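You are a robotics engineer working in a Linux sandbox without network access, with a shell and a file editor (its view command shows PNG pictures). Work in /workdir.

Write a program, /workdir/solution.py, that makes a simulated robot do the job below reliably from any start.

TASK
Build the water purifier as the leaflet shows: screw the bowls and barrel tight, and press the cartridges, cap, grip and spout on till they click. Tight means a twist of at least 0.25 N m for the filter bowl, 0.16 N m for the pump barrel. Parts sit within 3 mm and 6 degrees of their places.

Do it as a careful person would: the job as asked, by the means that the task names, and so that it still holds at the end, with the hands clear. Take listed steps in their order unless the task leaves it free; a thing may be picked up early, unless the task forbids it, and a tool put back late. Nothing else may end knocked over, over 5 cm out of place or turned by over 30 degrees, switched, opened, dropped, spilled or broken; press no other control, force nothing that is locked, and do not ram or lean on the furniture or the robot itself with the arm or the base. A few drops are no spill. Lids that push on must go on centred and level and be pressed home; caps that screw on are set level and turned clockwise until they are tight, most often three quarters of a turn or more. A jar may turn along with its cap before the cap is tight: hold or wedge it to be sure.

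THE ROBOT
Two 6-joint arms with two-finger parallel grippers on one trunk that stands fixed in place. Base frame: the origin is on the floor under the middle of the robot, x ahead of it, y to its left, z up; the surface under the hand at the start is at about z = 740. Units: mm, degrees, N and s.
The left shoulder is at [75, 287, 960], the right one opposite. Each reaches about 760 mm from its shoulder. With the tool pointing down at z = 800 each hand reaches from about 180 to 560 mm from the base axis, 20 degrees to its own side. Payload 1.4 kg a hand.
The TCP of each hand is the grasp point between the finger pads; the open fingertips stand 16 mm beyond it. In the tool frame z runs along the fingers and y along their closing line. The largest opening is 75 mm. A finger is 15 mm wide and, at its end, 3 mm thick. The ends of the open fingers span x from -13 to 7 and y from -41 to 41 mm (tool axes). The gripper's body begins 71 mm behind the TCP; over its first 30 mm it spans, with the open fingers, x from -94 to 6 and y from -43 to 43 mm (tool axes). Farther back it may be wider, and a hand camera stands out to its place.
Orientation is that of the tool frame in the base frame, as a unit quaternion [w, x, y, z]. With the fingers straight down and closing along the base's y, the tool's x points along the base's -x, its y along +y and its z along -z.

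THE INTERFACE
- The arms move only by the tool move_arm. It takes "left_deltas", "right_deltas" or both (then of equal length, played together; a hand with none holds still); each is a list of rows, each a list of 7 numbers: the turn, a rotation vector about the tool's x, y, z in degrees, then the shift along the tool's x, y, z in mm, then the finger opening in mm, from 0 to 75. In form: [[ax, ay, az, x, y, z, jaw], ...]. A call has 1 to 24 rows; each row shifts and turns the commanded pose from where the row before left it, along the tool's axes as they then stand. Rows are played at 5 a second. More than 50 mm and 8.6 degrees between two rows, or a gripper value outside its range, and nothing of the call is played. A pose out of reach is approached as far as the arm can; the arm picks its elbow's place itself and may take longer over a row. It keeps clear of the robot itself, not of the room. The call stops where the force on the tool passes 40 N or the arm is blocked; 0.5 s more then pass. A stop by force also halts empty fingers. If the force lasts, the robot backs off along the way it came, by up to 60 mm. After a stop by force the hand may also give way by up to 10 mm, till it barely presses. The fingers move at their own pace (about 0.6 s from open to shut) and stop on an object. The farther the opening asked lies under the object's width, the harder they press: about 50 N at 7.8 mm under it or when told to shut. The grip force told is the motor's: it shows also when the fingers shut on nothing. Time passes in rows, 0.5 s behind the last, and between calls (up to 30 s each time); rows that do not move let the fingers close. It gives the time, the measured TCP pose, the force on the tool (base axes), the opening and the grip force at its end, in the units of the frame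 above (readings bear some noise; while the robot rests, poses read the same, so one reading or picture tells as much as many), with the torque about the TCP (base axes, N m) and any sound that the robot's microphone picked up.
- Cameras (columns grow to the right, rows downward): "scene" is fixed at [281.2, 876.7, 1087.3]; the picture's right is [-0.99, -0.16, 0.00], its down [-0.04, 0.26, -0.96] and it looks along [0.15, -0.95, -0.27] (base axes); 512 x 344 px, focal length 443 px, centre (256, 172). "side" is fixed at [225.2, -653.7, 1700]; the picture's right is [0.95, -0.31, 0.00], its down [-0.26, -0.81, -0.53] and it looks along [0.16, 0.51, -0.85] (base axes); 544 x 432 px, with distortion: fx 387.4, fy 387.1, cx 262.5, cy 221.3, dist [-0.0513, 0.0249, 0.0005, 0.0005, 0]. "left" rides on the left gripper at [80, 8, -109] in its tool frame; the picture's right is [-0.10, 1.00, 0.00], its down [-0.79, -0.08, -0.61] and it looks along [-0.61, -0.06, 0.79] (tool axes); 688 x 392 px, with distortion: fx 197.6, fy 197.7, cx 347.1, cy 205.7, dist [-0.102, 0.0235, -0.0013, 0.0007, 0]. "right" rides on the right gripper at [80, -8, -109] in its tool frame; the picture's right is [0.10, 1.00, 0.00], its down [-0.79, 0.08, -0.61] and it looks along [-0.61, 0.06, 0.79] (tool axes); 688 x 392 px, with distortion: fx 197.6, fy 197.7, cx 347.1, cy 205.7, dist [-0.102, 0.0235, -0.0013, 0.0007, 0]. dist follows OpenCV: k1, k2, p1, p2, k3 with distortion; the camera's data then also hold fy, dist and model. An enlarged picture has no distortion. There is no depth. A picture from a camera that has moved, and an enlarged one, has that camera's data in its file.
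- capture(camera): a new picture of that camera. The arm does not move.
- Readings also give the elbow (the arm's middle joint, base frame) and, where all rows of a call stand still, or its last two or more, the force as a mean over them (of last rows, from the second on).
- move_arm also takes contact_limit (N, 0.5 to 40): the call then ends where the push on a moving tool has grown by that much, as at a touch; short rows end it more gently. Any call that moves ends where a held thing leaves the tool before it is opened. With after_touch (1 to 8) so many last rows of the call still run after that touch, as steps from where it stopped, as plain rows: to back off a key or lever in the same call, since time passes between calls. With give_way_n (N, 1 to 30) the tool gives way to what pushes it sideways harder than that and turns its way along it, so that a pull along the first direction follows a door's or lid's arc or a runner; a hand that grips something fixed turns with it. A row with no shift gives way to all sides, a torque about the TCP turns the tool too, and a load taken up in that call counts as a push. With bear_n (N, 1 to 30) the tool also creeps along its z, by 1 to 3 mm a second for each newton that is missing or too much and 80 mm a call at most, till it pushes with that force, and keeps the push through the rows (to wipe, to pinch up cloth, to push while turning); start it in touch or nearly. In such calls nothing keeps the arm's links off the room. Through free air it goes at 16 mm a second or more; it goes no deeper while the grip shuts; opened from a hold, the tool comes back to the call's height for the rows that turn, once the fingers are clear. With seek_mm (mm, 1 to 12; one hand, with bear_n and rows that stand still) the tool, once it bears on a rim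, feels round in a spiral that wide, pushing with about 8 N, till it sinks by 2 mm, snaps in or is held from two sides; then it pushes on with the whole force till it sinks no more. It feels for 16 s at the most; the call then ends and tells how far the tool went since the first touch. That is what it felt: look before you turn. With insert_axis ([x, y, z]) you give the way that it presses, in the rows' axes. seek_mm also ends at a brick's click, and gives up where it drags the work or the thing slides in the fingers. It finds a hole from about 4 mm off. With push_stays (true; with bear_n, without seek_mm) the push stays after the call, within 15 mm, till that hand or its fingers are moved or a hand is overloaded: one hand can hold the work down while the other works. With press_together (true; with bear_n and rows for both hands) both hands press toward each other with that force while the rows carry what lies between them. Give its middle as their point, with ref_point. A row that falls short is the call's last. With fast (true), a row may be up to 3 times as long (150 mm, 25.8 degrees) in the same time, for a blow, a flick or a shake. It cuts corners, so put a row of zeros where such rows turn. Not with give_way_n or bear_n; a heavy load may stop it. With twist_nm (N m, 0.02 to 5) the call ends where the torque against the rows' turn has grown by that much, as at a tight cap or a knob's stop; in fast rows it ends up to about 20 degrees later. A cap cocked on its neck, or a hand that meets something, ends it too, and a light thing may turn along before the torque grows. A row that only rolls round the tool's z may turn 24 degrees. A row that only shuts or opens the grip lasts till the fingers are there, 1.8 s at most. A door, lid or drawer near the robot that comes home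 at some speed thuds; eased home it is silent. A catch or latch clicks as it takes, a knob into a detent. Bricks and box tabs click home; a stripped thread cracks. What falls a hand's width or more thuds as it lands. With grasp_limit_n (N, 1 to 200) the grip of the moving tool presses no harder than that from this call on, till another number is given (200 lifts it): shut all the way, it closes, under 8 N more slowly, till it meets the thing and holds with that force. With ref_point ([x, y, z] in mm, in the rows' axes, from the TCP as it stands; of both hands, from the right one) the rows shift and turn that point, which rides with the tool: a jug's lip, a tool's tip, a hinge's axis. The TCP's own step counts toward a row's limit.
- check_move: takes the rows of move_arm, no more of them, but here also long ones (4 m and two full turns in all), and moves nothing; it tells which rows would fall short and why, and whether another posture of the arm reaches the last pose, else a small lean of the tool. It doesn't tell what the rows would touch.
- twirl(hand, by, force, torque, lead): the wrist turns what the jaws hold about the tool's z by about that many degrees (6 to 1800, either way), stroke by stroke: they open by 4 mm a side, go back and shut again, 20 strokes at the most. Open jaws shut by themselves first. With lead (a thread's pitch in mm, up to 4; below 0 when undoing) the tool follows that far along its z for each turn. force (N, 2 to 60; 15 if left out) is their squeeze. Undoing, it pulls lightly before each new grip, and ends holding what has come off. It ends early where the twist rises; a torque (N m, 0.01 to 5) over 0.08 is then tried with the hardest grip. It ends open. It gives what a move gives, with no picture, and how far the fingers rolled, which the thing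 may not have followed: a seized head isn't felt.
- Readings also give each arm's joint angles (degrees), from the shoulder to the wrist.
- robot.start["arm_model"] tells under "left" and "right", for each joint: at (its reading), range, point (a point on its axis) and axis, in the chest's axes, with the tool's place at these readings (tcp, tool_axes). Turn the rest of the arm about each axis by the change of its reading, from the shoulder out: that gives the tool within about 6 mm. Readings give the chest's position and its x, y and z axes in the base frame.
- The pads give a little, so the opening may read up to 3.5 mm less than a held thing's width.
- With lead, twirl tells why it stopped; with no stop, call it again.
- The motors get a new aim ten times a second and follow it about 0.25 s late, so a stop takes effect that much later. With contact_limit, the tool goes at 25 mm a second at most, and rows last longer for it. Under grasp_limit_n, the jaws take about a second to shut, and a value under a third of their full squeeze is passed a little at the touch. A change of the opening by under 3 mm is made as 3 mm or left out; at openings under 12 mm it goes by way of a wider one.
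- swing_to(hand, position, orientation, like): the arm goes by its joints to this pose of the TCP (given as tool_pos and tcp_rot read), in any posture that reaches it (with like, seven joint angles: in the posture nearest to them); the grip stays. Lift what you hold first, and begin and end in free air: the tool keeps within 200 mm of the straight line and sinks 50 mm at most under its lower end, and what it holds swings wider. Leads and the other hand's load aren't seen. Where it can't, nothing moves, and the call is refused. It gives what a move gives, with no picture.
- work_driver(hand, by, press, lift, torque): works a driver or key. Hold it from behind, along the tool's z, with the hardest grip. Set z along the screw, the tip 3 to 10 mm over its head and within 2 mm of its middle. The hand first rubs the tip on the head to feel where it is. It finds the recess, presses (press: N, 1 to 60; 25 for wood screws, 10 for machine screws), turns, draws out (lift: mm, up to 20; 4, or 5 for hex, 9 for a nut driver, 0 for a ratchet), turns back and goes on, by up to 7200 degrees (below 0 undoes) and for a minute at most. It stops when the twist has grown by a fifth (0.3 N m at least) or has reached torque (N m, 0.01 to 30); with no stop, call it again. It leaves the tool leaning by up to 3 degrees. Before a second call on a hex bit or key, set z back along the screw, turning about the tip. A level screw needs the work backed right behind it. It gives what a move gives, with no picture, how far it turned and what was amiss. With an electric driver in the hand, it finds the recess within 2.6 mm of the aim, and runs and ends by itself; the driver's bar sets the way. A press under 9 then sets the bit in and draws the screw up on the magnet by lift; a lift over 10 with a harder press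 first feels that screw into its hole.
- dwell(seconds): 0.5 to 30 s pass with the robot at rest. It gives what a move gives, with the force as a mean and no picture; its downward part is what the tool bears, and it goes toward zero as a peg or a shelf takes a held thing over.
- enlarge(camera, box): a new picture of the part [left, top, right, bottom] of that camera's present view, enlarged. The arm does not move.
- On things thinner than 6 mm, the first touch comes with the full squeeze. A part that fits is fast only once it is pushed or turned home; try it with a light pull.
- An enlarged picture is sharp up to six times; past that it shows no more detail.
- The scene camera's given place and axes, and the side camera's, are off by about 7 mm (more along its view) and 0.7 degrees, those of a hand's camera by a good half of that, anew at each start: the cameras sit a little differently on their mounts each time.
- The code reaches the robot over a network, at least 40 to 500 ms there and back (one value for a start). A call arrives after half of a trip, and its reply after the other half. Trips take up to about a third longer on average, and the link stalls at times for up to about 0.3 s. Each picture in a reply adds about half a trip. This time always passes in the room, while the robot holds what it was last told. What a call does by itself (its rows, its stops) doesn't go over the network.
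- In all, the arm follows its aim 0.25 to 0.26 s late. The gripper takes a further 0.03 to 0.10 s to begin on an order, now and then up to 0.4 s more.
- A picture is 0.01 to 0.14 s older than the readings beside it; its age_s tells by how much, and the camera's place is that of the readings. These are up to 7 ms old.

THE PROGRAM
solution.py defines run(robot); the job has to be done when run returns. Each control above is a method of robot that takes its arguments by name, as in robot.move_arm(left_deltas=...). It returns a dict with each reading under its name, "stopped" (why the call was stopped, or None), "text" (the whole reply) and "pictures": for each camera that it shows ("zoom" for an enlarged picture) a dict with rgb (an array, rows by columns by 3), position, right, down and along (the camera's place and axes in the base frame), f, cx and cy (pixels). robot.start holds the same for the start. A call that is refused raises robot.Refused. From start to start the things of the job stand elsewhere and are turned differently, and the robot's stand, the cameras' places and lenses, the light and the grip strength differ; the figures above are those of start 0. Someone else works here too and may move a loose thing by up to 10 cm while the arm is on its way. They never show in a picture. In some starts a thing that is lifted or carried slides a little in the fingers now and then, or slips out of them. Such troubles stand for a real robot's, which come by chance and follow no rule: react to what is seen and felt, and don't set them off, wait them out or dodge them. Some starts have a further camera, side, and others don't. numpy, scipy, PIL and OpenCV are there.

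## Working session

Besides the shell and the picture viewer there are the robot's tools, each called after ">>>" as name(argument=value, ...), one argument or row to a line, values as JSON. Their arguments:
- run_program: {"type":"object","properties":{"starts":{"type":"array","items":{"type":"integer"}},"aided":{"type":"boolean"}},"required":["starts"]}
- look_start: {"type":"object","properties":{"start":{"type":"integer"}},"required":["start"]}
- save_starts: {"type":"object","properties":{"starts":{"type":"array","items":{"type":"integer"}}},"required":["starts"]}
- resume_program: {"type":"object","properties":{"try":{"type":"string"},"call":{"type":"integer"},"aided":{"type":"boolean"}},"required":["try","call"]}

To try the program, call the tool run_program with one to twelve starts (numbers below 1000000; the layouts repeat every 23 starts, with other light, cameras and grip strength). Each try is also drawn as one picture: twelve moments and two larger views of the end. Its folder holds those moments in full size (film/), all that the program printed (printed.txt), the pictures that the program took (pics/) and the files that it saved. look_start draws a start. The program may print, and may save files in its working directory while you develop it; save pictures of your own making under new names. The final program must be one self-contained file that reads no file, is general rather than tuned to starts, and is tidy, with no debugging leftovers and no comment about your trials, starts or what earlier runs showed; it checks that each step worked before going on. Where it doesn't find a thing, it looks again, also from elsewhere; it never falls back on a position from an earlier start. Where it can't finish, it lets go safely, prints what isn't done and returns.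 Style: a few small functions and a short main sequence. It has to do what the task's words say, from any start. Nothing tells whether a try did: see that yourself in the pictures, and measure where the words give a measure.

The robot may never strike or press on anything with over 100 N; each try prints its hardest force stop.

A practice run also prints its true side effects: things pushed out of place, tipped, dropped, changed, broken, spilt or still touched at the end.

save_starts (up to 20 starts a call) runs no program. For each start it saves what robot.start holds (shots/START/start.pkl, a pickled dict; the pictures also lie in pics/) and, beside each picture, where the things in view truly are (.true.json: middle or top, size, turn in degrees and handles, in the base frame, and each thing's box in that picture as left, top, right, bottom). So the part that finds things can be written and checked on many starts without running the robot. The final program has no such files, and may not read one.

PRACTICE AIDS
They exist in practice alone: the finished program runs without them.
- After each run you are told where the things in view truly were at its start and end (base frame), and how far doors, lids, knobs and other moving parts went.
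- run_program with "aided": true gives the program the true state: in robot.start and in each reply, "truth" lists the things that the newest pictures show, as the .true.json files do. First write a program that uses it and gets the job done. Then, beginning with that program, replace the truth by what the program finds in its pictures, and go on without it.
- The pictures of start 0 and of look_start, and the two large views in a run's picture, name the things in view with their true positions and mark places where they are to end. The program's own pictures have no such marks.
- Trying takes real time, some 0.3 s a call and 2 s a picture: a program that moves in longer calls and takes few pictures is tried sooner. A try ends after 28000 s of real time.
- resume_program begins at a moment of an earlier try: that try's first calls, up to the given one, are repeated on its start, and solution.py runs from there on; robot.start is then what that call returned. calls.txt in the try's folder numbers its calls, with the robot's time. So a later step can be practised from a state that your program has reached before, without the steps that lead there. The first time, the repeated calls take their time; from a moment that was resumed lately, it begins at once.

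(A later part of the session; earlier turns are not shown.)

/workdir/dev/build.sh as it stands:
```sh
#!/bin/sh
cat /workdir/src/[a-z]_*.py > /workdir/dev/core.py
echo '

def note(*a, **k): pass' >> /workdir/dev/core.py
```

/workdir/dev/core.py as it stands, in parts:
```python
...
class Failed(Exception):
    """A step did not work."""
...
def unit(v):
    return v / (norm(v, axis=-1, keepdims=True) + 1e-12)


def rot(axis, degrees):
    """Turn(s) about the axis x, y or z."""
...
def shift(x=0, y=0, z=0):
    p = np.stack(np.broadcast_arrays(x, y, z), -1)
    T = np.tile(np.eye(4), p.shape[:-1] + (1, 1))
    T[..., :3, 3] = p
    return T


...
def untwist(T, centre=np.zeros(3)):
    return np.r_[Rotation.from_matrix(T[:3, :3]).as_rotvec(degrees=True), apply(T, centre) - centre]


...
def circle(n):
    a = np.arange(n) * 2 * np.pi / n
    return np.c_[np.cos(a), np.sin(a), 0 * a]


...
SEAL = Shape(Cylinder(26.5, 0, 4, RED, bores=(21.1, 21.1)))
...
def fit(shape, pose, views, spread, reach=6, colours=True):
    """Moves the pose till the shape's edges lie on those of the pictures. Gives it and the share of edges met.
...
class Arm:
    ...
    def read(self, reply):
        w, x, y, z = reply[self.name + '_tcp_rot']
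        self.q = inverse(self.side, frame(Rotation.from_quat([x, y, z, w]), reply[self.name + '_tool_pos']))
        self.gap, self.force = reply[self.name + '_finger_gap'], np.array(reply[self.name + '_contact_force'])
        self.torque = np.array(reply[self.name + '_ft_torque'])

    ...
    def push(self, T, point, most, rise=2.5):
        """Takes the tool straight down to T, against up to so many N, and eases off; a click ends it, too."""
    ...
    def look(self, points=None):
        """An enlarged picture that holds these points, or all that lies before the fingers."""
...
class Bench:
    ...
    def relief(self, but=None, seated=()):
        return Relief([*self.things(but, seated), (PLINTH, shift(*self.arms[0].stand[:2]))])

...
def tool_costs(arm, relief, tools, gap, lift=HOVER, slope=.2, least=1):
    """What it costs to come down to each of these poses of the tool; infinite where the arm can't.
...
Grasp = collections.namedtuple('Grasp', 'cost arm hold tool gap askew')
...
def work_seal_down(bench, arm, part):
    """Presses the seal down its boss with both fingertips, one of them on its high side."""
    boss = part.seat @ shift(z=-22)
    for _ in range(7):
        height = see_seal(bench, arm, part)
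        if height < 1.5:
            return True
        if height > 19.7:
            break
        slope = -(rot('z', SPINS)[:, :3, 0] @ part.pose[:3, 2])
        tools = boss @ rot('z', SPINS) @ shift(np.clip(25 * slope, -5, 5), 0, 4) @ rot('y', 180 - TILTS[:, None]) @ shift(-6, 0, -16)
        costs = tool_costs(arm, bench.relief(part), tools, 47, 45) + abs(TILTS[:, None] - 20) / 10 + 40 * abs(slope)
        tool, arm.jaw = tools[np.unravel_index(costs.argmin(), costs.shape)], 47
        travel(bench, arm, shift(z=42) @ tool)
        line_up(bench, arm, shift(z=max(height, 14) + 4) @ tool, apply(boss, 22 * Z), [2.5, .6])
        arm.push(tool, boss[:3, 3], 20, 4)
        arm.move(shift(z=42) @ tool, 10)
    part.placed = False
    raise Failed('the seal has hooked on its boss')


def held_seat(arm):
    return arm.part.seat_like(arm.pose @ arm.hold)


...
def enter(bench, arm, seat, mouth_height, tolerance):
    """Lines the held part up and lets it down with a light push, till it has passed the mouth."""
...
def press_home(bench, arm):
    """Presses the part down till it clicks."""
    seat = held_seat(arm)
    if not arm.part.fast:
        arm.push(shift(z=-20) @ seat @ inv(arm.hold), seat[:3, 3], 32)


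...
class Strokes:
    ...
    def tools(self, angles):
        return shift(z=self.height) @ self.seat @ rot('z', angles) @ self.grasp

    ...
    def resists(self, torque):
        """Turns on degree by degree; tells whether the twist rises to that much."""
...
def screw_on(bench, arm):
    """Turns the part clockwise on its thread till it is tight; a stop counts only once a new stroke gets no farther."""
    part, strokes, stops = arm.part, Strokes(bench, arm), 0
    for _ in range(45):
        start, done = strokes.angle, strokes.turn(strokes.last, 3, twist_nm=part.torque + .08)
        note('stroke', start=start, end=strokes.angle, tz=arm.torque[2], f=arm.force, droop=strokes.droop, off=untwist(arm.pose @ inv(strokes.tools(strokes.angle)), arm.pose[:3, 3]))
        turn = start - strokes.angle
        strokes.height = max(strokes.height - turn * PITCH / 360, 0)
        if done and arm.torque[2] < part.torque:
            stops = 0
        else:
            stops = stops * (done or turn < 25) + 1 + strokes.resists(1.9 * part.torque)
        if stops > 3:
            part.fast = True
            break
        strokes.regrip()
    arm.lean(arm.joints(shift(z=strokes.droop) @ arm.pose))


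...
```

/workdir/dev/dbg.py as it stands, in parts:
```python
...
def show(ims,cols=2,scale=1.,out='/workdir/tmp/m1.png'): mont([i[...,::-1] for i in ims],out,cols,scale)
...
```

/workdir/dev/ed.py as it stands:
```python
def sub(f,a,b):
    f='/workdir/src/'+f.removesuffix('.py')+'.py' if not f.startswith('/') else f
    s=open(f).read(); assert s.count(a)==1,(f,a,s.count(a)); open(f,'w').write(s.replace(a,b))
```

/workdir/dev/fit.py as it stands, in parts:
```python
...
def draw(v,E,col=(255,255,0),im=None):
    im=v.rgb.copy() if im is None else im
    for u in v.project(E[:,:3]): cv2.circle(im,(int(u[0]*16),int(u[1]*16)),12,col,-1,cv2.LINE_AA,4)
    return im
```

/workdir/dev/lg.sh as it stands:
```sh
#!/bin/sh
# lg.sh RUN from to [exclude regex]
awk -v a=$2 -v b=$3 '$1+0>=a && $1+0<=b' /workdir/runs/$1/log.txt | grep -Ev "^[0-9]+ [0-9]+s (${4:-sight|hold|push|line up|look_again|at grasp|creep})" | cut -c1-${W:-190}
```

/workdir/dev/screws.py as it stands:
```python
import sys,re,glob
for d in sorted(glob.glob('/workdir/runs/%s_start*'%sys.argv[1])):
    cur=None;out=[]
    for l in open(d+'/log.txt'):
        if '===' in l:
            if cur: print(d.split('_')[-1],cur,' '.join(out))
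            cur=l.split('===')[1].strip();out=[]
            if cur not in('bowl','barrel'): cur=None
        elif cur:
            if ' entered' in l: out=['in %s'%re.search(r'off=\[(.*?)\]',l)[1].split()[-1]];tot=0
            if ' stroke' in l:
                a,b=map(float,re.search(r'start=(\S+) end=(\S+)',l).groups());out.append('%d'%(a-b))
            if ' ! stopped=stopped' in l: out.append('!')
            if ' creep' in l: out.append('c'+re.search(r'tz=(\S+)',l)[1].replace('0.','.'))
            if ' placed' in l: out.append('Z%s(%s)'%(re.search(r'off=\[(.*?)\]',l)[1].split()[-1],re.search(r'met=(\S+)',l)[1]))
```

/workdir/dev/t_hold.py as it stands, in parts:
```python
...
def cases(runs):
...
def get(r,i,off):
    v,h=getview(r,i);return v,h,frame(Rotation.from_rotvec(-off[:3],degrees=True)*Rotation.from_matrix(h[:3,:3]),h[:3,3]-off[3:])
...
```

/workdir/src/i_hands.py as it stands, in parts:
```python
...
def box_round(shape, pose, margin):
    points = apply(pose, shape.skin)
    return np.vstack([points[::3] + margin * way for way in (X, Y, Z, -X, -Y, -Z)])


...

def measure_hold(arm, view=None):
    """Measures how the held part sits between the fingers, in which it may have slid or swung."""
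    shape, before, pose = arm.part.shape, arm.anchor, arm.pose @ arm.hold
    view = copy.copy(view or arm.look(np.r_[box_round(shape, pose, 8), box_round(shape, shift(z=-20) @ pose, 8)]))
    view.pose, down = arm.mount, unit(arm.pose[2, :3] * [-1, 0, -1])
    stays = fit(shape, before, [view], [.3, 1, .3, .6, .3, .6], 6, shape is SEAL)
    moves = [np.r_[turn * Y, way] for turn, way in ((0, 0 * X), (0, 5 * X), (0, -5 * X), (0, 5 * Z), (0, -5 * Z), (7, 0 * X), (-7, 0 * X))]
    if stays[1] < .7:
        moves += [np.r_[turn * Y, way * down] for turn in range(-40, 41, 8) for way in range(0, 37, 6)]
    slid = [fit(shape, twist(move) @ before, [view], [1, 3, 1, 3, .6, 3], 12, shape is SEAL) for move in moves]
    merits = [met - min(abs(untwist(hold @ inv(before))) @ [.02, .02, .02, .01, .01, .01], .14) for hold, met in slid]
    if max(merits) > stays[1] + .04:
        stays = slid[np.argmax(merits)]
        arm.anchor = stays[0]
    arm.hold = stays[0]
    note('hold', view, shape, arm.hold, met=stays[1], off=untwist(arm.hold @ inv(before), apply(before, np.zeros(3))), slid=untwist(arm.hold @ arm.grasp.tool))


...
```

View /workdir/tmp/m1.png

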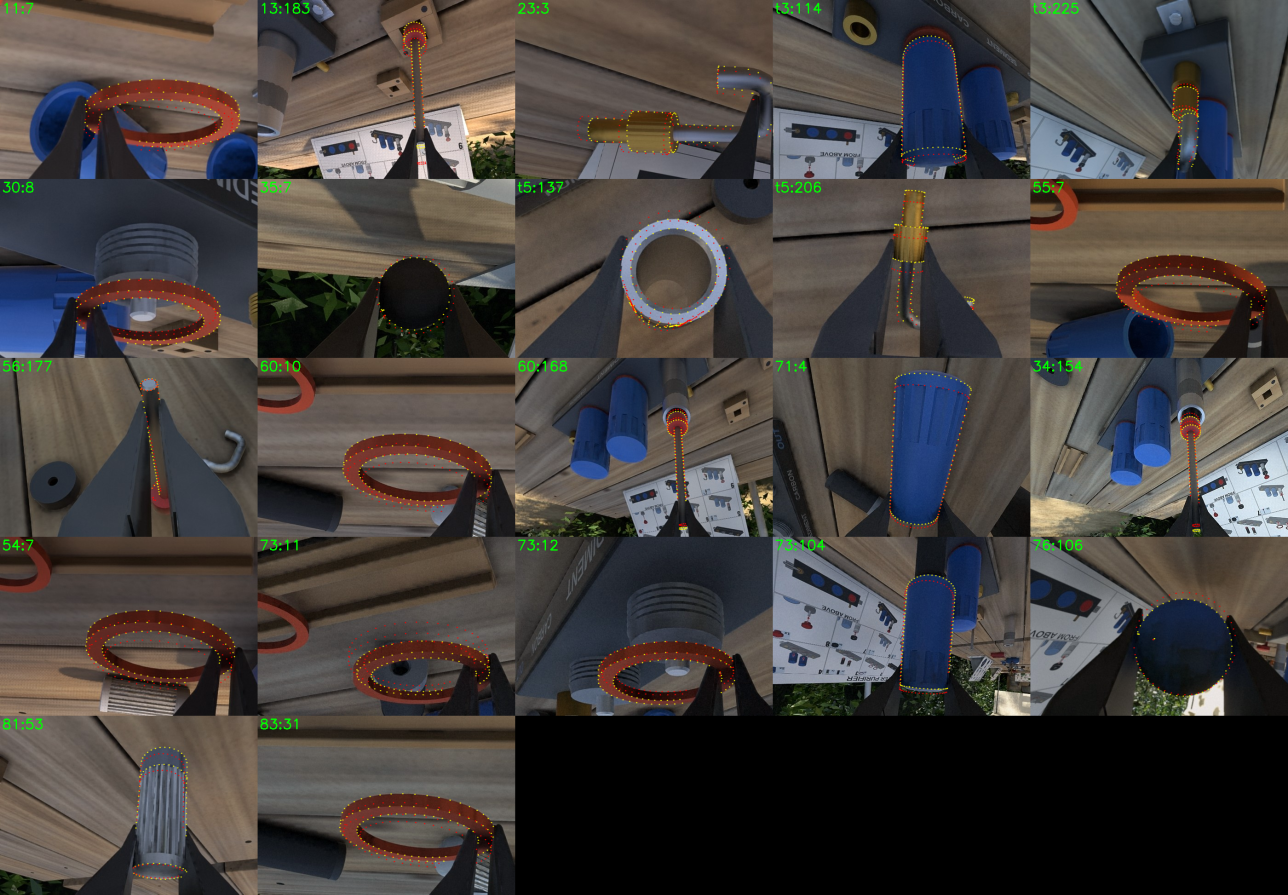

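```bash
cd /workdir/dev; cat > e4.py <<'E'
from ed import sub
s=open('/workdir/src/i_hands.py').read()
a=s[s.index('def measure_hold'):s.index("    if max(merits) > stays[1]")]
sub('i_hands',a,'''def measure_hold(arm, view=None):
    """Measures how the held part sits between the fingers; the farther it seems to have slid, the clearer that has to show."""
    shape, before, pose = arm.part.shape, arm.anchor, arm.pose @ arm.hold
    view = copy.copy(view or arm.look(np.r_[box_round(shape, pose, 8), box_round(shape, shift(z=-10) @ pose, 8)]))
    view.pose = arm.mount
    stays = fit(shape, before, [view], [.3, 1, .3, .6, .3, .6], 6, shape is SEAL)
    moves = np.r_[rot('y', np.array([0, 5, -5])), shift(*4 * circle(8).T[[0, 2, 1]])]
    if stays[1] < .7:
        moves = np.r_[moves, shift(*8 * circle(12).T[[0, 2, 1]])]
    slid = [fit(shape, move @ before, [view], [1, 2, 1, 2, .6, 2], 12, shape is SEAL) for move in moves]
    turns, ways = norm(np.reshape([untwist(hold @ inv(before)) for hold, _ in slid], (-1, 2, 3)), axis=2).T
    merits = np.array([met for _, met in slid]) - turns / 40 - ways / 150 - (ways / 30) ** 2
''')
E
python3 e4.py; sh build.sh; cat > t_hold3.py <<'E'
from t_hold import *
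core.note=lambda*a,**k:None
ims=[];t=time.time();n=0
for r,i,p,tilt,k,off,met in cases(sys.argv[1:]):
    v,h,b=get(r,i,off);w=untwist(h@inv(b))
    if norm(w[3:])>4.5 or abs(w[1])>3 or k==1 and met<.5:
        a=type('A',(),{})();a.part=p;a.anchor=a.hold=b;a.pose=np.eye(4);a.mount=v.pose;a.grasp=Grasp(0,0,0,np.eye(4),0,0)
        measure_hold(a,v);n+=1;w2=untwist(a.hold@inv(b))
        if norm((w2-w)[3:])>2 or abs(w2-w)[1]>2 or abs(w2[1])>3:
            print(r[:3],r[-2:],i,p.name[:6],tilt,k,np.round(w[[1,3,5]],0),np.round(w2[[1,3,5]],0),met,'%.2f'%fit(p.shape,a.hold,[v],[.1]*6,2,p.shape is SEAL)[1])
            im=draw(v,p.shape,a.hold);cv2.putText(im,r[-2:]+':%d'%i,(4,28),0,1,(0,255,0),2);ims.append(im[:,60:620])
print(n,time.time()-t)
show(ims[:30],5,.46,out='/workdir/tmp/m%d.png'%len(sys.argv[1:]))
E
python3 t_hold3.py 049 > ../tmp/a.txt & python3 t_hold3.py 051 052; wait; cat ../tmp/a.txt
```

```text
Traceback (most recent call last):
  File "/workdir/dev/t_hold3.py", line 4, in <module>
    for r,i,p,tilt,k,off,met in cases(sys.argv[1:]):
                                      ^^^
NameError: name 'sys' is not defined. Did you forget to import 'sys'?
Traceback (most recent call last):
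  File "/workdir/dev/t_hold3.py", line 4, in <module>
    for r,i,p,tilt,k,off,met in cases(sys.argv[1:]):
                                      ^^^
NameError: name 'sys' is not defined. Did you forget to import 'sys'?
```

```bash
cd /workdir/dev; sed -i '1i import sys' t_hold3.py; python3 t_hold3.py 049 > ../tmp/a.txt & python3 t_hold3.py 051 052; wait; cat ../tmp/a.txt
```

```text
051 47 3 bowl -55.0 1 [ 6. -4.  3.] [ 6. -4.  3.] 0.91 0.45
051 47 41 sedime -55.0 2 [ 27. -13.  13.] [ 0. -0. -0.] 0.63 0.27
051 51 5 spout -45.0 2 [19. -4. -2.] [-0. -0. -0.] 0.35 0.17
051 56 177 piston -75.0 2 [-0.  3. -6.] [-1.  2. -3.] 0.63 0.60
051 59 3 bowl -55.0 1 [33.  2. -1.] [-1.  2. -4.] 0.82 0.73
051 60 7 spout -40.0 1 [9. 4. 3.] [ 0.  0. -0.] 0.45 0.23
052 24 3 bowl -55.0 1 [30. -1.  4.] [ 5. -3.  2.] 0.91 0.75
052 24 7 bowl -55.0 1 [29.  4. -1.] [5. 2. 0.] 0.92 0.44
052 24 226 spout 65.0 6 [-4.  1. -2.] [ 1. -1.  1.] 0.84 0.76
052 29 67 sedime -115.0 1 [-13.  -1.   5.] [ 2.  0. -1.] 0.89 0.70
052 32 116 bowl -55.0 1 [27. -0.  2.] [ 3. -2.  1.] 0.89 0.74
052 33 53 sedime 65.0 2 [-6.  1.  2.] [-6.  1.  2.] 0.82 0.82
052 34 206 spout 65.0 1 [ 3.  3. -1.] [ 1.  4. -2.] 0.57 0.57
052 36 3 bowl -55.0 1 [31. -1.  1.] [ 0. -0. -0.] 0.79 0.68
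052 54 191 spout 65.0 3 [-4.  1. -1.] [-0. -0.  0.] 0.89 0.66
052 73 11 seal 35.0 1 [ 4. -8.  4.] [-0. -5. -3.] 0.49 0.85
052 73 12 seal 35.0 2 [-4.  3. -6.] [-4.  3. -6.] 0.87 0.83
052 73 99 bowl 135.0 1 [-1. -0.  0.] [-2.  0.  4.] 0.35 0.56
052 81 4 carbon -40.0 1 [ 7. -2.  2.] [ 0. -1.  1.] 0.87 0.74
052 81 49 sedime 65.0 1 [0. 4. 2.] [-2.  5.  0.] 0.65 0.71
052 81 53 sedime 35.0 1 [-1.  6. -7.] [-0.  1.  0.] 0.77 0.47
53 32.01456880569458
049 10 6 bowl -65.0 1 [42. -4. -1.] [ 0. -2.  2.] 0.75 0.59
049 10 66 carbon -40.0 1 [ 8. -8.  7.] [ 2. -1. -0.] 0.76 0.43
049 11 4 sedime -40.0 2 [ 7. -1.  2.] [ 5. -1.  1.] 0.81 0.68
049 11 210 spout 65.0 13 [-8. 27. 15.] [-2. -9. -5.] 0.44 0.65
049 13 183 piston 35.0 1 [-1.  6. 13.] [1. 4. 5.] 0.77 0.67
049 23 3 spout -110.0 1 [-2. -1.  8.] [ 4. -1.  2.] 0.52 0.51
049 23 30 seal 35.0 2 [4. 0. 0.] [4. 0. 0.] 0.87 0.84
049 t3 225 spout 35.0 1 [ 0. -0. -6.] [ 0. -1. -3.] 0.76 0.71
049 30 7 seal 35.0 1 [4. 2. 2.] [ 0.  5. -2.] 0.44 0.86
049 30 8 seal 35.0 2 [-4.  3. -5.] [-4.  3. -5.] 0.9 0.87
049 30 78 carbon -115.0 1 [-6.  1. -1.] [-5.  1.  0.] 0.82 0.82
049 30 96 bowl -45.0 2 [-5. -0.  0.] [-0. -0.  1.] 0.89 0.77
049 30 116 bowl -40.0 1 [12. -0. -1.] [-1. -4.  1.] 0.88 0.77
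049 31 6 sedime -40.0 2 [ 8. -6.  6.] [ 0. -4.  2.] 0.69 0.43
049 35 48 sedime 65.0 1 [ -8. -13.  33.] [-1.  2.  0.] 0.54 0.69
049 37 7 spout -40.0 1 [-1. -0. -0.] [ 1.  0. -4.] 0.18 0.31
049 37 192 spout -140.0 1 [-0. -0. -0.] [-0. -4.  3.] 0.18 0.37
049 t5 137 barrel -45.0 2 [ 2. -4.  3.] [ 3. -4.  3.] 0.82 0.62
28 17.865886449813843
```

```bash
cd /workdir; python3 dev/screws.py 052 | cut -c1-170; for s in 73 81; do n=$(grep "RETRY" runs/052_start$s/log.txt | head -1| cut -d' ' -f1); W=170 sh dev/lg.sh 052_start$s $((n-14)) $((n+40)) 'sight|hold|push' | cut -c1-160; done
```

```text
start24 bowl in 9.7 78 150 150 150 149 150 150 ! 100 c-.06 c.22 c.46 c.68 ! 0 c-.64 c.22 c.27 c.43 c.37 c.44 c1.47 Z1.7(0.67)
start24 bowl in 10.3 20 44 44 44 44 44 44 44 44 44 44 44 44 44 44 44 43 44 44 44 43 44 44 43 ! 41 c.13 c.34 c.40 c.76 ! 0 c.40 c.40 c.39 c.81 Z1.7(0.71)
start24 barrel in 6.6 49 123 123 123 124 123 123 124 123 ! 28 c.08 c.31 c.25 c.27 c.29 c.30 c.35 ! 16 c.11 c.23 c.33 c.29 Z0.4(0.67)
start33 bowl in 10.0 63 147 147 147 146 146 147 ! 131 c-.02 c.07 c.13 c.29 c.43 c.59 ! 1 c-.13 c-.02 c.36 c.48 c.72 Z2.1(0.76)
start33 bowl in 9.5 94 97 98 97 97 98 98 98 98 98 98 ! 6 c.20 c1.33 ! 1 c.00 c.32 c.94 Z1.7(0.71)
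start33 barrel in 7.0 32 47 47 47 48 47 47 47 47 47 47 47 47 47 47 47 47 47 47 47 47 48 ! 32 c-.03 c.12 c.24 c.22 c.26 c.29 c.23 c.26 ! 3 c-.03 c.07 c.25 c.27 c.32 c.31 !
start34 bowl in 9.6 38 150 149 150 150 149 150 ! 141 c.24 c.62 c.50 ! 1 c.21 c.30 c.47 c.69 Z2.8(0.69)
start34 bowl in 9.8 13 97 98 98 99 99 98 98 99 99 99 ! 81 c-.01 c.18 c.30 c.52 c.55 ! 1 c.21 c.44 c.64 Z0.3(0.53)
start34 barrel in 7.0 38 56 56 56 56 55 56 55 55 56 55 56 56 56 56 55 56 55 55 ! 38 c.10 c.25 c.32 c.31 ! 4 c.16 c.30 c.40 Z1.9(0.74)
start36 bowl in 9.8 28 143 142 143 143 143 143 143 ! 52 c-.01 c.20 c.51 c.52 ! 0 c.27 c1.00 Z1.8(0.67)
start36 bowl in 9.8 37 101 100 101 101 101 101 101 101 101 101 ! 30 c.02 c.03 c.29 c.70 ! 0 c.06 c.16 c.54 c.48 Z1.0(0.78)
start36 barrel in 7.1 26 119 119 119 120 119 119 120 119 ! 79 c-.11 c.11 c.28 c.30 c.30 c.35 ! 7 c.02 c.31 c.59 Z1.9(0.91)
start54 bowl in 10.6 60 116 116 116 116 115 116 116 116 116 ! 14 c.08 c.21 c.47 c.49 ! 0 c.03 c.18 c.61 c1.04 Z0.6(0.66)
start54 bowl in 9.2 22 105 104 104 105 104 104 103 104 103 103 ! 19 c.17 c.30 c.46 c.54 ! 0 c.05 c.39 c.55 c.60 Z-0.3(0.68)
start54 barrel in 5.2 70 117 117 118 118 117 117 117 118 ! 43 c.05 c.18 c.41 c.61 ! 0 c.03 c.04 c.26 c.46 Z-0.4(0.74)
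start73 bowl in 8.2 60 160 160 160 160 160 160 ! 67 c-.11 c.04 c.11 c.29 c.48 c.87 ! 0 c-.18 c.52 c.73 Z0.3(0.64)
start73 bowl in 8.6 55 105 105 105 104 104 104 104 104 104 ! 83 c.24 c.10 c.28 c.48 c.70 ! 1 c.01 c.15 c.47 c.44 c1.01 Z1.1(0.80)
start73 barrel in 6.1 57 174 175 174 174 175 ! 155 c.15 c.51 ! 5 c-.07 c.10 c.22 c.28 c.73 Z1.0(0.77)
start76 bowl in 10.3 71 126 125 125 125 125 126 125 124 ! 1 c-.06 c.28 c.40 c.40 c.45 c.59 ! 0 c-.15 c.15 c.30 c.67 Z1.9(0.71)
start76 bowl in 8.6 44 110 111 110 111 110 110 110 110 109 ! 58 c-.11 c.14 c.26 c.47 c.69 ! 0 c.07 c.21 c.43 c.49 c.51 Z1.4(0.80)
start76 barrel in 6.7 77 114 113 114 113 113 114 114 114 ! 78 c-.08 c.04 c.28 c.31 c.28 c.32 c.37 ! 4 c.04 c.15 c.38 c.30 Z0.7(0.75)
start81 bowl in 9.7 8 150 150 149 150 150 150 150 ! 18 c.30 c.44 c.39 c.55 c.77 ! 1 c-.07 c.38 c.80 Z2.4(0.73)
start81 bowl in 9.6 34 104 104 104 104 104 104 104 104 104 104 ! 2 c.02 c.16 c.57 c.58 ! 0 c.20 c.30 c.87 Z1.5(0.81)
start81 barrel in 6.8 38 53 53 52 53 53 52 52 52 52 52 52 52 52 53 52 52 52 52 53 ! 28 c.06 c.18 c.30 c.37 ! 2 c.17 c.18 c.32 c.31 Z1.8(0.67)
start83 bowl in 10.1 98 135 135 134 135 135 135 134 ! 39 c-.15 c.06 c.17 c.32 c.81 ! 0 c.24 c.39 c.50 c.70 Z2.3(0.76)
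start83 bowl in 9.8 0 105 104 104 104 104 105 105 105 105 105 ! 43 c.05 c.05 c.32 c.33 c.63 ! 0 c.09 c1.27 Z1.6(0.80)
start83 barrel in 6.5 66 123 123 123 123 124 123 123 124 c.15 c.21 c.19 c.16 c.21 c.18 c.21 c.23 ! 21 c.09 c.36 c.33 ! 1 c.28 c.33 Z1.5(0.70)
651 1232s creep angle=44.39 tz=1.01 f=[7.5 -0.5 3.9]
655 1237s placed #117 met=0.80 off=[-0.2 -0.0 85.1 0.1 0.2 1.1]
655 1237s checkpoint done5 
655 1237s === barrel 
655 1237s grasp part=barrel cost=7.09 arm=left hold=0 askew=0 gap=46.50 tilt=35.00
659 1248s look_again #118 score=0.49 mark=0.95 off=[0.4 0.2 -0.0 3.7 -0.8 0.5]
662 1251s look_again #119 score=0.49 mark=0.89 off=[0.0 0.0 -0.0 -0.6 1.6 0.4]
663 1253s at grasp off=[0.0 -0.4 -0.4 -0.6 1.1 0.6] stopped=None
664 1254s gripped gap=31.20 width=32.50
665 1256s ! stopped=stopped in row 6 (left hand): the held thing left the tool; the commanded pose is now the measured one sound=['stopped in row 6 (left hand):
665 1256s RETRY why=the barrel slipped out of the fingers
686 1311s set down off=[-0.7 -0.6 0.4 1.6 -2.2 5.3]
688 1314s grasp part=barrel cost=7.20 arm=right hold=0 askew=0 gap=46.50 tilt=35.00
690 1318s look_again #127 score=0.49 mark=1.01 off=[0.4 0.6 0.0 0.7 2.9 4.7]
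693 1321s look_again #128 score=0.47 mark=0.97 off=[0.3 0.1 -0.5 0.4 -0.7 0.2]
694 1323s at grasp off=[-0.2 0.3 -0.2 1.2 0.2 0.9] stopped=None
695 1324s gripped gap=31.10 width=32.50
696 1326s ! stopped=stopped in row 6 (right hand): the held thing left the tool; the commanded pose is now the measured one sound=['stopped in row 6 (right hand
696 1326s RETRY why=the barrel slipped out of the fingers
707 1339s grasp part=barrel cost=7.20 arm=right hold=0 askew=0 gap=46.50 tilt=35.00
710 1356s look_again #129 score=0.37 mark=1.03 off=[0.3 0.4 -0.9 7.8 6.7 3.1]
713 1359s look_again #130 score=0.45 mark=0.97 off=[0.6 -0.1 -2.2 1.0 -2.9 1.7]
714 1361s at grasp off=[-0.0 -0.1 -0.2 0.1 0.3 0.3] stopped=None
715 1363s gripped gap=30.90 width=32.50
720 1372s line up off=[-0.1 0.4 0.2 -4.3 1.5 2.9]
722 1375s line up off=[-0.2 0.0 0.2 -0.1 -0.1 -0.7]
732 1386s entered off=[-0.0 0.6 -0.2 -0.2 0.1 6.8] mouth=14
734 1391s stroke start=0.00 end=-38.76 tz=0.05 f=[-2.1 -2.6 0.0] droop=3.76 off=[-0.2 0.3 -0.0 -1.7 1.3 -0.4]
```

```bash
cd /workdir/dev; cat > e5.py <<'E'
from ed import sub
sub('j_fit','strokes.resists(1.9 * part.torque)','strokes.resists(part.torque + .25)')
sub('j_fit','''    """Presses the part down till it clicks."""
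    seat = held_seat(arm)
    if not arm.part.fast:
        arm.push(shift(z=-20) @ seat @ inv(arm.hold), seat[:3, 3], 32)
''','''    """Presses the part down till it clicks; where it doesn't, it is lifted and set on anew."""
    part = arm.part
    for attempt in range(3):
        if attempt:
            enter(bench, arm, held_seat(arm), *part.mouths[-1])
        if not part.fast:
            arm.push(shift(z=-20) @ held_seat(arm) @ inv(arm.hold), part.seat[:3, 3], 32)
        if part.fast:
            return
    part.placed = False
    raise Failed(f'the {part.name} does not click')
''')
sub('j_fit','''        if height > 19.7:
            break
''','''        if height > (21.5 if part.fell else 19.7):
            break
''')
sub('j_fit','''        costs = tool_costs(arm, bench.relief(part), tools, 47, 45) + abs(TILTS[:, None] - 20) / 10 + 40 * abs(slope)
        tool, arm.jaw = tools[np.unravel_index(costs.argmin(), costs.shape)], 47
''','''        costs = tool_costs(arm, bench.relief(part), tools, 47, 45) + abs(TILTS[:, None] - 20) / 10 + 40 * abs(slope)
        inward = unit(part.pose[:3, 2] * [1, 1, 0]) * min(30 * (1 - part.pose[2, 2]), 2.2)
        tool, arm.jaw = shift(*inward) @ tools[np.unravel_index(costs.argmin(), costs.shape)], 44
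''')
E
python3 e5.py; grep -h "entered" ../runs/052*/log.txt ../runs/049*/log.txt | awk '{m=$NF; z=$(NF-1); sub(/\]/,"",z); a[m]=a[m]" "z} END{for(k in a) print k,a[k]}' | cut -c1-700
```

```text
mouth=94  76.4 75.7 75.2 73.3 77.6 76.4 77.4 74.1 72.6 76.4 75.9 75.7 77.5 77.2 72.5 72.5 76.2 76.4 77.0 75.9 76.8 77.7 79.6 69.6 75.0 74.6 76.5 74.9 77.0 75.5 77.6 74.6 72.9 74.5 74.1 74.7 73.7 77.2 73.5 75.6
mouth=86  69.8 85.9 69.6 86.6 86.6 70.1 65.8 66.2 86.0 86.2 86.2 66.4 65.4 68.4 87.3 69.5 68.5 67.3 67.4 66.5 66.5 68.2 64.7 68.2 63.1 65.8
mouth=10  6.8 3.6 5.3 7.2 7.8 7.0 8.1 7.1 6.6 6.2 5.1 6.8 6.0 6.4 6.2 4.9 5.3 4.7 7.0 7.5 6.5 7.6 6.7 6.6 5.5 6.6 6.4 7.1 7.3 8.7 8.7 6.8 6.6 7.2 6.4 6.5 5.7 7.7 7.4 6.1 6.4 6.6 6.4 5.9 5.3 6.8 7.7
mouth=12  9.5 1.8 3.4 3.4 -0.4 1.9 11.3 0.7 2.7 2.6 12.6 1.8 2.9 3.4 1.7 -0.7 1.0 0.4 0.7 1.6 9.9
mouth=37.50  18.1 20.2 20.6 21.8 19.5 38.7 20.7 20.9 16.5 19.2 18.5 19.2 16.8 12.9 19.0 15.7 12.9 17.1 11.6 20.3
mouth=14  9.7 10.3 6.6 10.0 9.5 7.0 9.6 9.8 7.0 9.8 9.8 7.1 10.6 9.2 5.2 8.2 8.6 6.1 10.3 8.6 6.7 9.7 9.6 6.8 10.1 9.8 6.5 9.7 9.1 6.0 10.0 9.8 5.4 11.0 10.3 8.8 6.2 9.7 9.5 6.5 9.8 6.3 6.3 10.2 9.8 6.2 9.9 10.0 5.1 9.2 10.5 5.6 3.6 9.4 6.7 9.8 9.0 7.2 9.5 10.0 5.5
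mouth=18  5.9 1.7 2.8 2.2 18.1 17.1 2.4 2.9 1.6 2.0 2.1 3.1 2.3 2.2 2.6 2.1 1.8 2.6 1.7 2.1 1.8
mouth=8.50  1.0 3.1 2.4 2.5 0.3 2.0 2.0 3.0 2.2 0.4 9.0 3.1 2.1 1.6 0.8 1.2 1.4 0.4 1.1 0.4
```

```bash
cd /workdir; for s in 36; do n=$(grep "RETRY" runs/052_start$s/log.txt | head -1| cut -d' ' -f1); W=170 sh dev/lg.sh 052_start$s $((n-8)) $((n+40)) 'sight|hold|push' | cut -c1-160; done; W=150 sh dev/lg.sh 052_start24 80 160 'sight|push|hold' | cut -c1-130;  grep -h " ! " runs/052*/log.txt | cut -d' ' -f3- | cut -c1-60 | sed 's/row [0-9]*/row/' | sort | uniq -c | sort -rn | head; grep -h " way " runs/052*/log.txt | awk '{print $4}' | cut -d= -f2 | sort -n | head -20 | tr '\n' ' '
```

```text
104 204s set down off=[-0.2 -0.2 -0.3 1.1 -0.4 0.2]
106 207s grasp part=grip cost=18.86 arm=right hold=1 askew=0 gap=56 tilt=58.00
109 224s look_again #5 score=0.40 mark=1 off=[-0.1 0.1 0.1 13.0 -2.1 2.9]
112 226s look_again #6 score=0.35 mark=1 off=[-0.1 -0.1 0.1 -1.3 5.3 1.7]
112 226s RETRY why=the right arm cannot reach there
113 228s rake cost=9.07 arm=right q=[26.4 87.7 36.0 -6.3 3.7 -63.1] tip=[26.5 12.6 2.2] tilt=65.00 way=50.00
115 236s look_again #7 score=0.57 mark=1 off=[0.2 -0.2 0.0 -2.6 -2.7 -1.2]
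122 248s grasp part=grip cost=15.48 arm=right hold=0 askew=0 gap=56 tilt=45.00
124 254s look_again #8 score=0.56 mark=1 off=[0.1 -0.2 -0.0 -0.0 -2.6 2.6]
127 256s look_again #9 score=0.56 mark=1 off=[0.1 -0.0 0.1 -0.2 4.3 -2.2]
128 259s at grasp off=[-0.1 0.1 0.1 4.1 -0.6 1.0] stopped=None
129 260s gripped gap=41.00 width=42
138 275s set down off=[-0.1 -0.4 0.2 1.2 -0.1 -0.0]
140 278s === seal 
140 278s grasp part=seal cost=11.73 arm=right hold=2 askew=0 gap=19.40 tilt=35.00
142 287s look_again #12 score=0.91 mark=1 off=[-0.4 -0.1 0.3 2.4 -2.5 0.9]
145 290s look_again #13 score=0.89 mark=1 off=[-0.1 0.0 0.0 0.9 2.6 0.0]
146 292s at grasp off=[-0.4 0.8 0.5 5.3 3.9 1.6] stopped=None
147 294s gripped gap=5.50 width=5.40
152 303s line up off=[-0.5 -0.2 -0.1 -1.3 -2.1 2.5]
97 179s checkpoint ready 
97 179s grasp part=bowl cost=11.39 arm=left hold=0 askew=0 gap=68 tilt=-55.00
100 201s look_again #1 score=0.70 mark=1.35 off=[0.0 -0.1 0.1 1.7 -1.9 -2.0]
103 204s look_again #2 score=0.47 mark=1.45 off=[-0.1 0.6 -0.4 3.4 1.8 0.8]
105 206s at grasp off=[-0.2 -0.2 0.0 -0.9 -0.3 -0.6] stopped=None
106 208s gripped gap=53.30 width=54
117 223s set down off=[0.1 -0.0 -0.1 -1.6 1.9 0.0]
119 226s grasp part=bowl cost=11.37 arm=left hold=0 askew=0 gap=68 tilt=-55.00
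121 234s look_again #5 score=0.70 mark=1.56 off=[0.1 0.2 0.0 -2.4 1.2 -2.5]
124 237s look_again #6 score=0.61 mark=1.59 off=[0.1 0.2 -0.0 4.0 -2.2 0.6]
125 238s at grasp off=[0.1 0.6 0.0 6.9 -1.8 1.1] stopped=None
126 240s gripped gap=52.90 width=54
137 258s set down off=[-0.4 -0.5 -0.2 2.0 -0.8 -2.2]
139 261s === seal 
139 261s grasp part=seal cost=11.65 arm=left hold=3 askew=0 gap=19.40 tilt=35.00
141 276s look_again #9 score=0.93 mark=1 off=[-0.1 0.2 -0.2 -4.6 -3.5 1.7]
144 279s look_again #10 score=0.92 mark=1 off=[0.1 0.1 -0.3 -0.2 0.2 -0.1]
146 282s at grasp off=[-0.0 0.1 -0.1 0.9 -0.3 0.8] stopped=None
147 284s gripped gap=5.50 width=5.40
152 294s line up off=[-0.2 0.4 0.3 -1.3 1.2 5.9]
154 296s line up off=[0.0 -0.1 -0.0 -0.1 0.6 1.9]
157 299s seal #17 met=0.93 at=[-0.0 0.6 17.9] tilt=0.19 az=176.90
160 306s line up off=[-0.1 -0.1 -0.0 -0.7 1.5 4.9]
     48 ! stopped=None sound=['heard: snap']
     29 ! stopped=stopped in row (right hand): the torque grew by 
     10 ! stopped=stopped in row (right hand): the torque grew by
     10 ! stopped=stopped in row (left hand): the torque grew by t
      6 ! stopped=stopped in row (left hand): the torque grew by 
      4 ! stopped=stopped in row (left hand): the held thing left 
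      1 ! stopped=stopped in row (right hand): the held thing left
      1 ! stopped=None sound=['heard: thud']
```

```bash
cd /workdir; ls; ls src dev; wc -l src/*.py; cat src/g_find.py
```

```text
dev
pics
runs
shots
solution.py
src
start0
tmp
dev:
__pycache__
basefit.py
build.sh
core.py
dbg.py
devsol.sh
dry.py
e1.py
e2.py
e3.py
e4.py
e5.py
ed.py
final.py
fit.py
geo.py
geofit.py
harness.py
kin.py
kinfit.py
kinfit2.py
lg.sh
mont.py
pics.py
screws.py
seals.py
slips.py
sm.py
t1.py
t2.py
t3.py
t_29.py
t_cap.py
t_fall.py
t_hold.py
t_hold2.py
t_hold3.py
t_hook.py
t_hook2.py
t_id.py
t_id2.py
t_id3.py
t_id4.py
t_plan.py
t_spin.py
t_stroke.py
t_tips.py
util.py
vis.py

src:
a_head.py
b_shapes.py
c_parts.py
c_view.py
d_arm.py
e_calib.py
f_bench.py
g_find.py
h_plan.py
i_hands.py
j_fit.py
k_main.py
   83 src/a_head.py
  176 src/b_shapes.py
   86 src/c_parts.py
  117 src/c_view.py
  207 src/d_arm.py
  106 src/e_calib.py
  108 src/f_bench.py
  140 src/g_find.py
  165 src/h_plan.py
  150 src/i_hands.py
  243 src/j_fit.py
  136 src/k_main.py
 1717 total
# ---------------------------------------------------------------- finding the parts

# A colour: the mix of log red, green and blue in which it stands out from the table, and by how much at least.
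TONES = {'blue': ((-1, 0, 1), .6), 'grey': ((-1, 0, 1), .13), 'red': ((.5, -1, .5), .15), 'brass': ((.5, .5, -1), .3)}


def colour_patches(view, grid, known):
    """Maps, on a grid of points over the table, of what is blue, red, brass or grey and not among the known solids."""
    points = grid.reshape(-1, 3)
    seen = view.sees(points)
    seen[seen] = ~hidden(points[seen], view.pose[:3, 3], known - [0, 0, 0, 4])
    seen = seen.reshape(grid.shape[:2])
    r, g, b = np.moveaxis(2 * np.log(sample(view.image, view.project(grid))), -1, 0)
    tones = np.dstack([b - r, (r + b) / 2 - g])
    tones = (tones - np.median(tones[seen], axis=0)) * seen[..., None]
    wood = cv2.medianBlur(np.uint8(128 + 100 * tones[..., 0] * (abs(tones[..., 0]) < .6)), 65) / 100 - 1.28
    cold, red = tones[..., 0] - wood, tones[..., 1]
    masks = (('blue', cold > .85, 8, 1), ('red', (red > .17) & (cold < 0), 7, 8), ('brass', (red < -.09) & (cold < -.25), 4, 1.6),
             ('grey', (cold > .17) & (cold < .85), 6, 1))
    return {colour: gain * cv2.GaussianBlur(np.float32(mask & seen), (0, 0), blur) for colour, mask, blur, gain in masks}


def hook_strength(pose, view):
    """1 where the picture shows steel along the hook of a spout that lies so, 0 where bare table, and a half where it is hidden."""
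    points = apply(pose, between((14, 0, 85), (36, 0, 85), 2) + np.array([0, 11, -11])[:, None, None] * Z)
    seen = view.sees(points.reshape(-1, 3)).reshape(3, -1).all(0)
    cold = 2 * np.log(sample(view.image, view.project(points))) @ TONES['grey'][0]
    return np.clip(np.median((cold[0] - cold[1:].max(0))[seen]) / .25, 0, 1) if seen.sum() > 3 else .5


def mark_strength(part, pose, view):
    """About 1 where the picture shows the part's mark or hook where that pose has it, and -1 where on the other side."""
    if part.keyed and abs(pose[2, 2]) < .9:
        return np.clip(1 + 4 * np.subtract(*(hook_strength(twin, view) for twin in twins(part, pose))), -1, 1)
    if not part.mark:
        return 1
    (low, high, cue, contrast), length, radius = part.mark, 2 * part.shape.middle[2], part.shape.pieces[0].radius
    around = radius * rot('z', azimuth(apply(inv(pose), view.pose[:3, 3])) + np.arange(-50, 51, 2))[:, :3, 0]
    values = []
    for levels in (np.linspace(low, high, 12), length - np.linspace(low, high, 12)):
        pixels = view.project(apply(pose, around + levels[:, None, None] * Z))
        across = np.log(sample(view.image, pixels).mean((0, 2)))
        values.append(across.mean() if cue == 'light' else .2 * np.log(abs(np.diff(across, 2)).mean()))
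    return (values[0] - values[1]) / contrast


def colour_match(part, pose, view):
    """How well the part's outline at that pose sets off its colour from what lies around it."""
    (tone, margin), mask = TONES[part.colour], np.zeros(view.rgb.shape[:2], np.uint8)
    for piece in part.shape.pieces:
        cv2.fillConvexPoly(mask, cv2.convexHull(np.int32(view.project(apply(pose, piece.skin)))), 1)
    away = cv2.distanceTransform(1 - mask, cv2.DIST_L2, 3) * view.local(apply(pose, part.shape.middle))[2] / view.f
    tones = 2 * np.log(view.image) @ tone
    inside, outside = tones[mask > 0], tones[(away > 2) & (away < 9)]
    if not (len(inside) and len(outside)):
        return 0
    limit = np.percentile(outside, 40) + margin
    return min(np.mean(inside > limit) / part.fill, 1) * np.mean(outside < limit)


def judged(part, guess, view, expected):
    """The resting pose next to the guess that best suits the picture, and how well it does, from 0 to 1.

    Colour counts less for a part that is expected there, for standing steel mirrors the table.
    """
    perched = part.fell and apply(guess, part.shape.skin)[:, 2].min() > 12
    pose, met = fit(part.shape, guess, [view], [6, 6, 6, 5, 5, 4] if perched else [.4, .4, 6, 5, 5, 1.5], 9)
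    return pose, met * max(colour_match(part, pose, view), .6 * expected)


def twins(part, pose):
    """The pose, and the one that a lying part is easily mistaken for: rolled over, or with its ends swapped."""
    if part.keyed:
        return [pose, pose @ rot('z', 2 * azimuth(-pose[2]))]
    return [pose] + [twist([0, 0, 180, 0, 0, 0], apply(pose, part.shape.middle)) @ pose] * bool(part.mark and abs(pose[2, 2]) < .9)


def identify(part, view, spot):
    """The best of all resting poses near the spot."""
    found, expected = [], part.last_seen is not None and norm(spot - part.last_seen) < 160
    for rest in part.postures:
        poses = shift(*spot) @ rot('z', np.arange(0, 360, 360 if abs(rest[2, 2]) > .9 else 12)) @ rest
        for guess in search(part.shape, poses, view, 40):
            found.append(judged(part, guess, view, expected))
            found += [judged(part, twin, view, expected) for twin in twins(part, found[-1][0])[1:]]
    return max(((pose, score * np.clip(mark_strength(part, pose, view), .1, 1) * view.sees(apply(pose, part.shape.skin)).mean() ** 2)
                for pose, score in found), key=lambda f: f[1])


def sightings(bench, arm, centre, wanted):
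    """Looks closely at each place round the centre where a wanted part may be; gives (score, name, pose) for each."""
    grid = centre + np.stack(np.meshgrid(*[np.arange(-260, 261, 2.)] * 2, [15]), -1)[:, :, 0]
    inside = (grid[..., 0] - arm.stand[0] > 200) & (bench.distance(grid) < 760)
    view, found = arm.look(apply(arm.pose @ arm.mount, [(-1.1, -.8, 1), (1.1, .3, 1)])), []
    spots = [(guess[:3, 3], [part]) for part in wanted if part.name == 'barrel' and part.last_seen is not None
             for guess in search(BARREL, shift(*(centre + 70 * circle(4)).T), view, 70, 2)]
    for colour, patches in colour_patches(view, grid, bench.solids()).items():
        kinds, patches = {part.name: part for part in wanted if part.colour == colour}, patches * inside
        while kinds and patches.max() > .55:
            spots.append((grid.reshape(-1, 3)[patches.argmax()] * [1, 1, 0], kinds.values()))
            patches[norm(grid - spots[-1][0], axis=-1) < 57] = 0
    spots += [(ledge, [part]) for part in wanted if part.fell for ledge in bench.ledges if norm(ledge - centre) < 200]
    for spot, kinds in spots:
        close = arm.look(spot + [(-70, -70, 15), (-70, 70, 15), (70, -70, 15), (70, 70, 15), (0, 0, 130)]).behind(bench.solids())
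        found += [(score, part.name, pose) for part in kinds for pose, score in [identify(part, close, spot)]]
    return found


def assign(bench, found, least):
    """Gives the missing parts the best sightings that no other part has taken."""
    for score, name, pose in sorted(found, key=lambda f: -f[0]):
        part = next((part for part in bench.missing() if part.name == name), None)
        if part and score > least:
            others = [other.middle for other in bench.parts if other.pose is not None]
            if all(norm(apply(pose, part.shape.middle) - middle) > 32 for middle in others):
                part.pose = pose


def survey(bench, hint=None):
    """Looks over the table, from one place after another, till no part is missing."""
    stand, found = bench.arms[0].stand * [1, 1, 0], []
    spots = [stand + (x, y * side, 0) for side in (1, -1) for x, y in ((600, 90), (600, 370), (340, 330), (330, 60))]
    if hint is not None:
        spots = [hint * [1, 1, 0]] + sorted(spots, key=lambda spot: norm(spot - hint))
    for choice in (0, 5, 20):
        for spot in spots:
            arm = bench.arms[int(spot[1] < stand[1])]
            postures = viewpoints(arm, spot, 330, 420, 2 * choice)
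            if len(postures):
                travel(bench, arm, arm.pose_at(postures[choice % len(postures)]))
                found += sightings(bench, arm, spot, bench.missing())
                assign(bench, found, .5)
            if not bench.missing():
                return
        assign(bench, found, .27)
        if not bench.missing():
            return
    raise Failed('not to be found: ' + ', '.join(part.name for part in bench.missing()))
```

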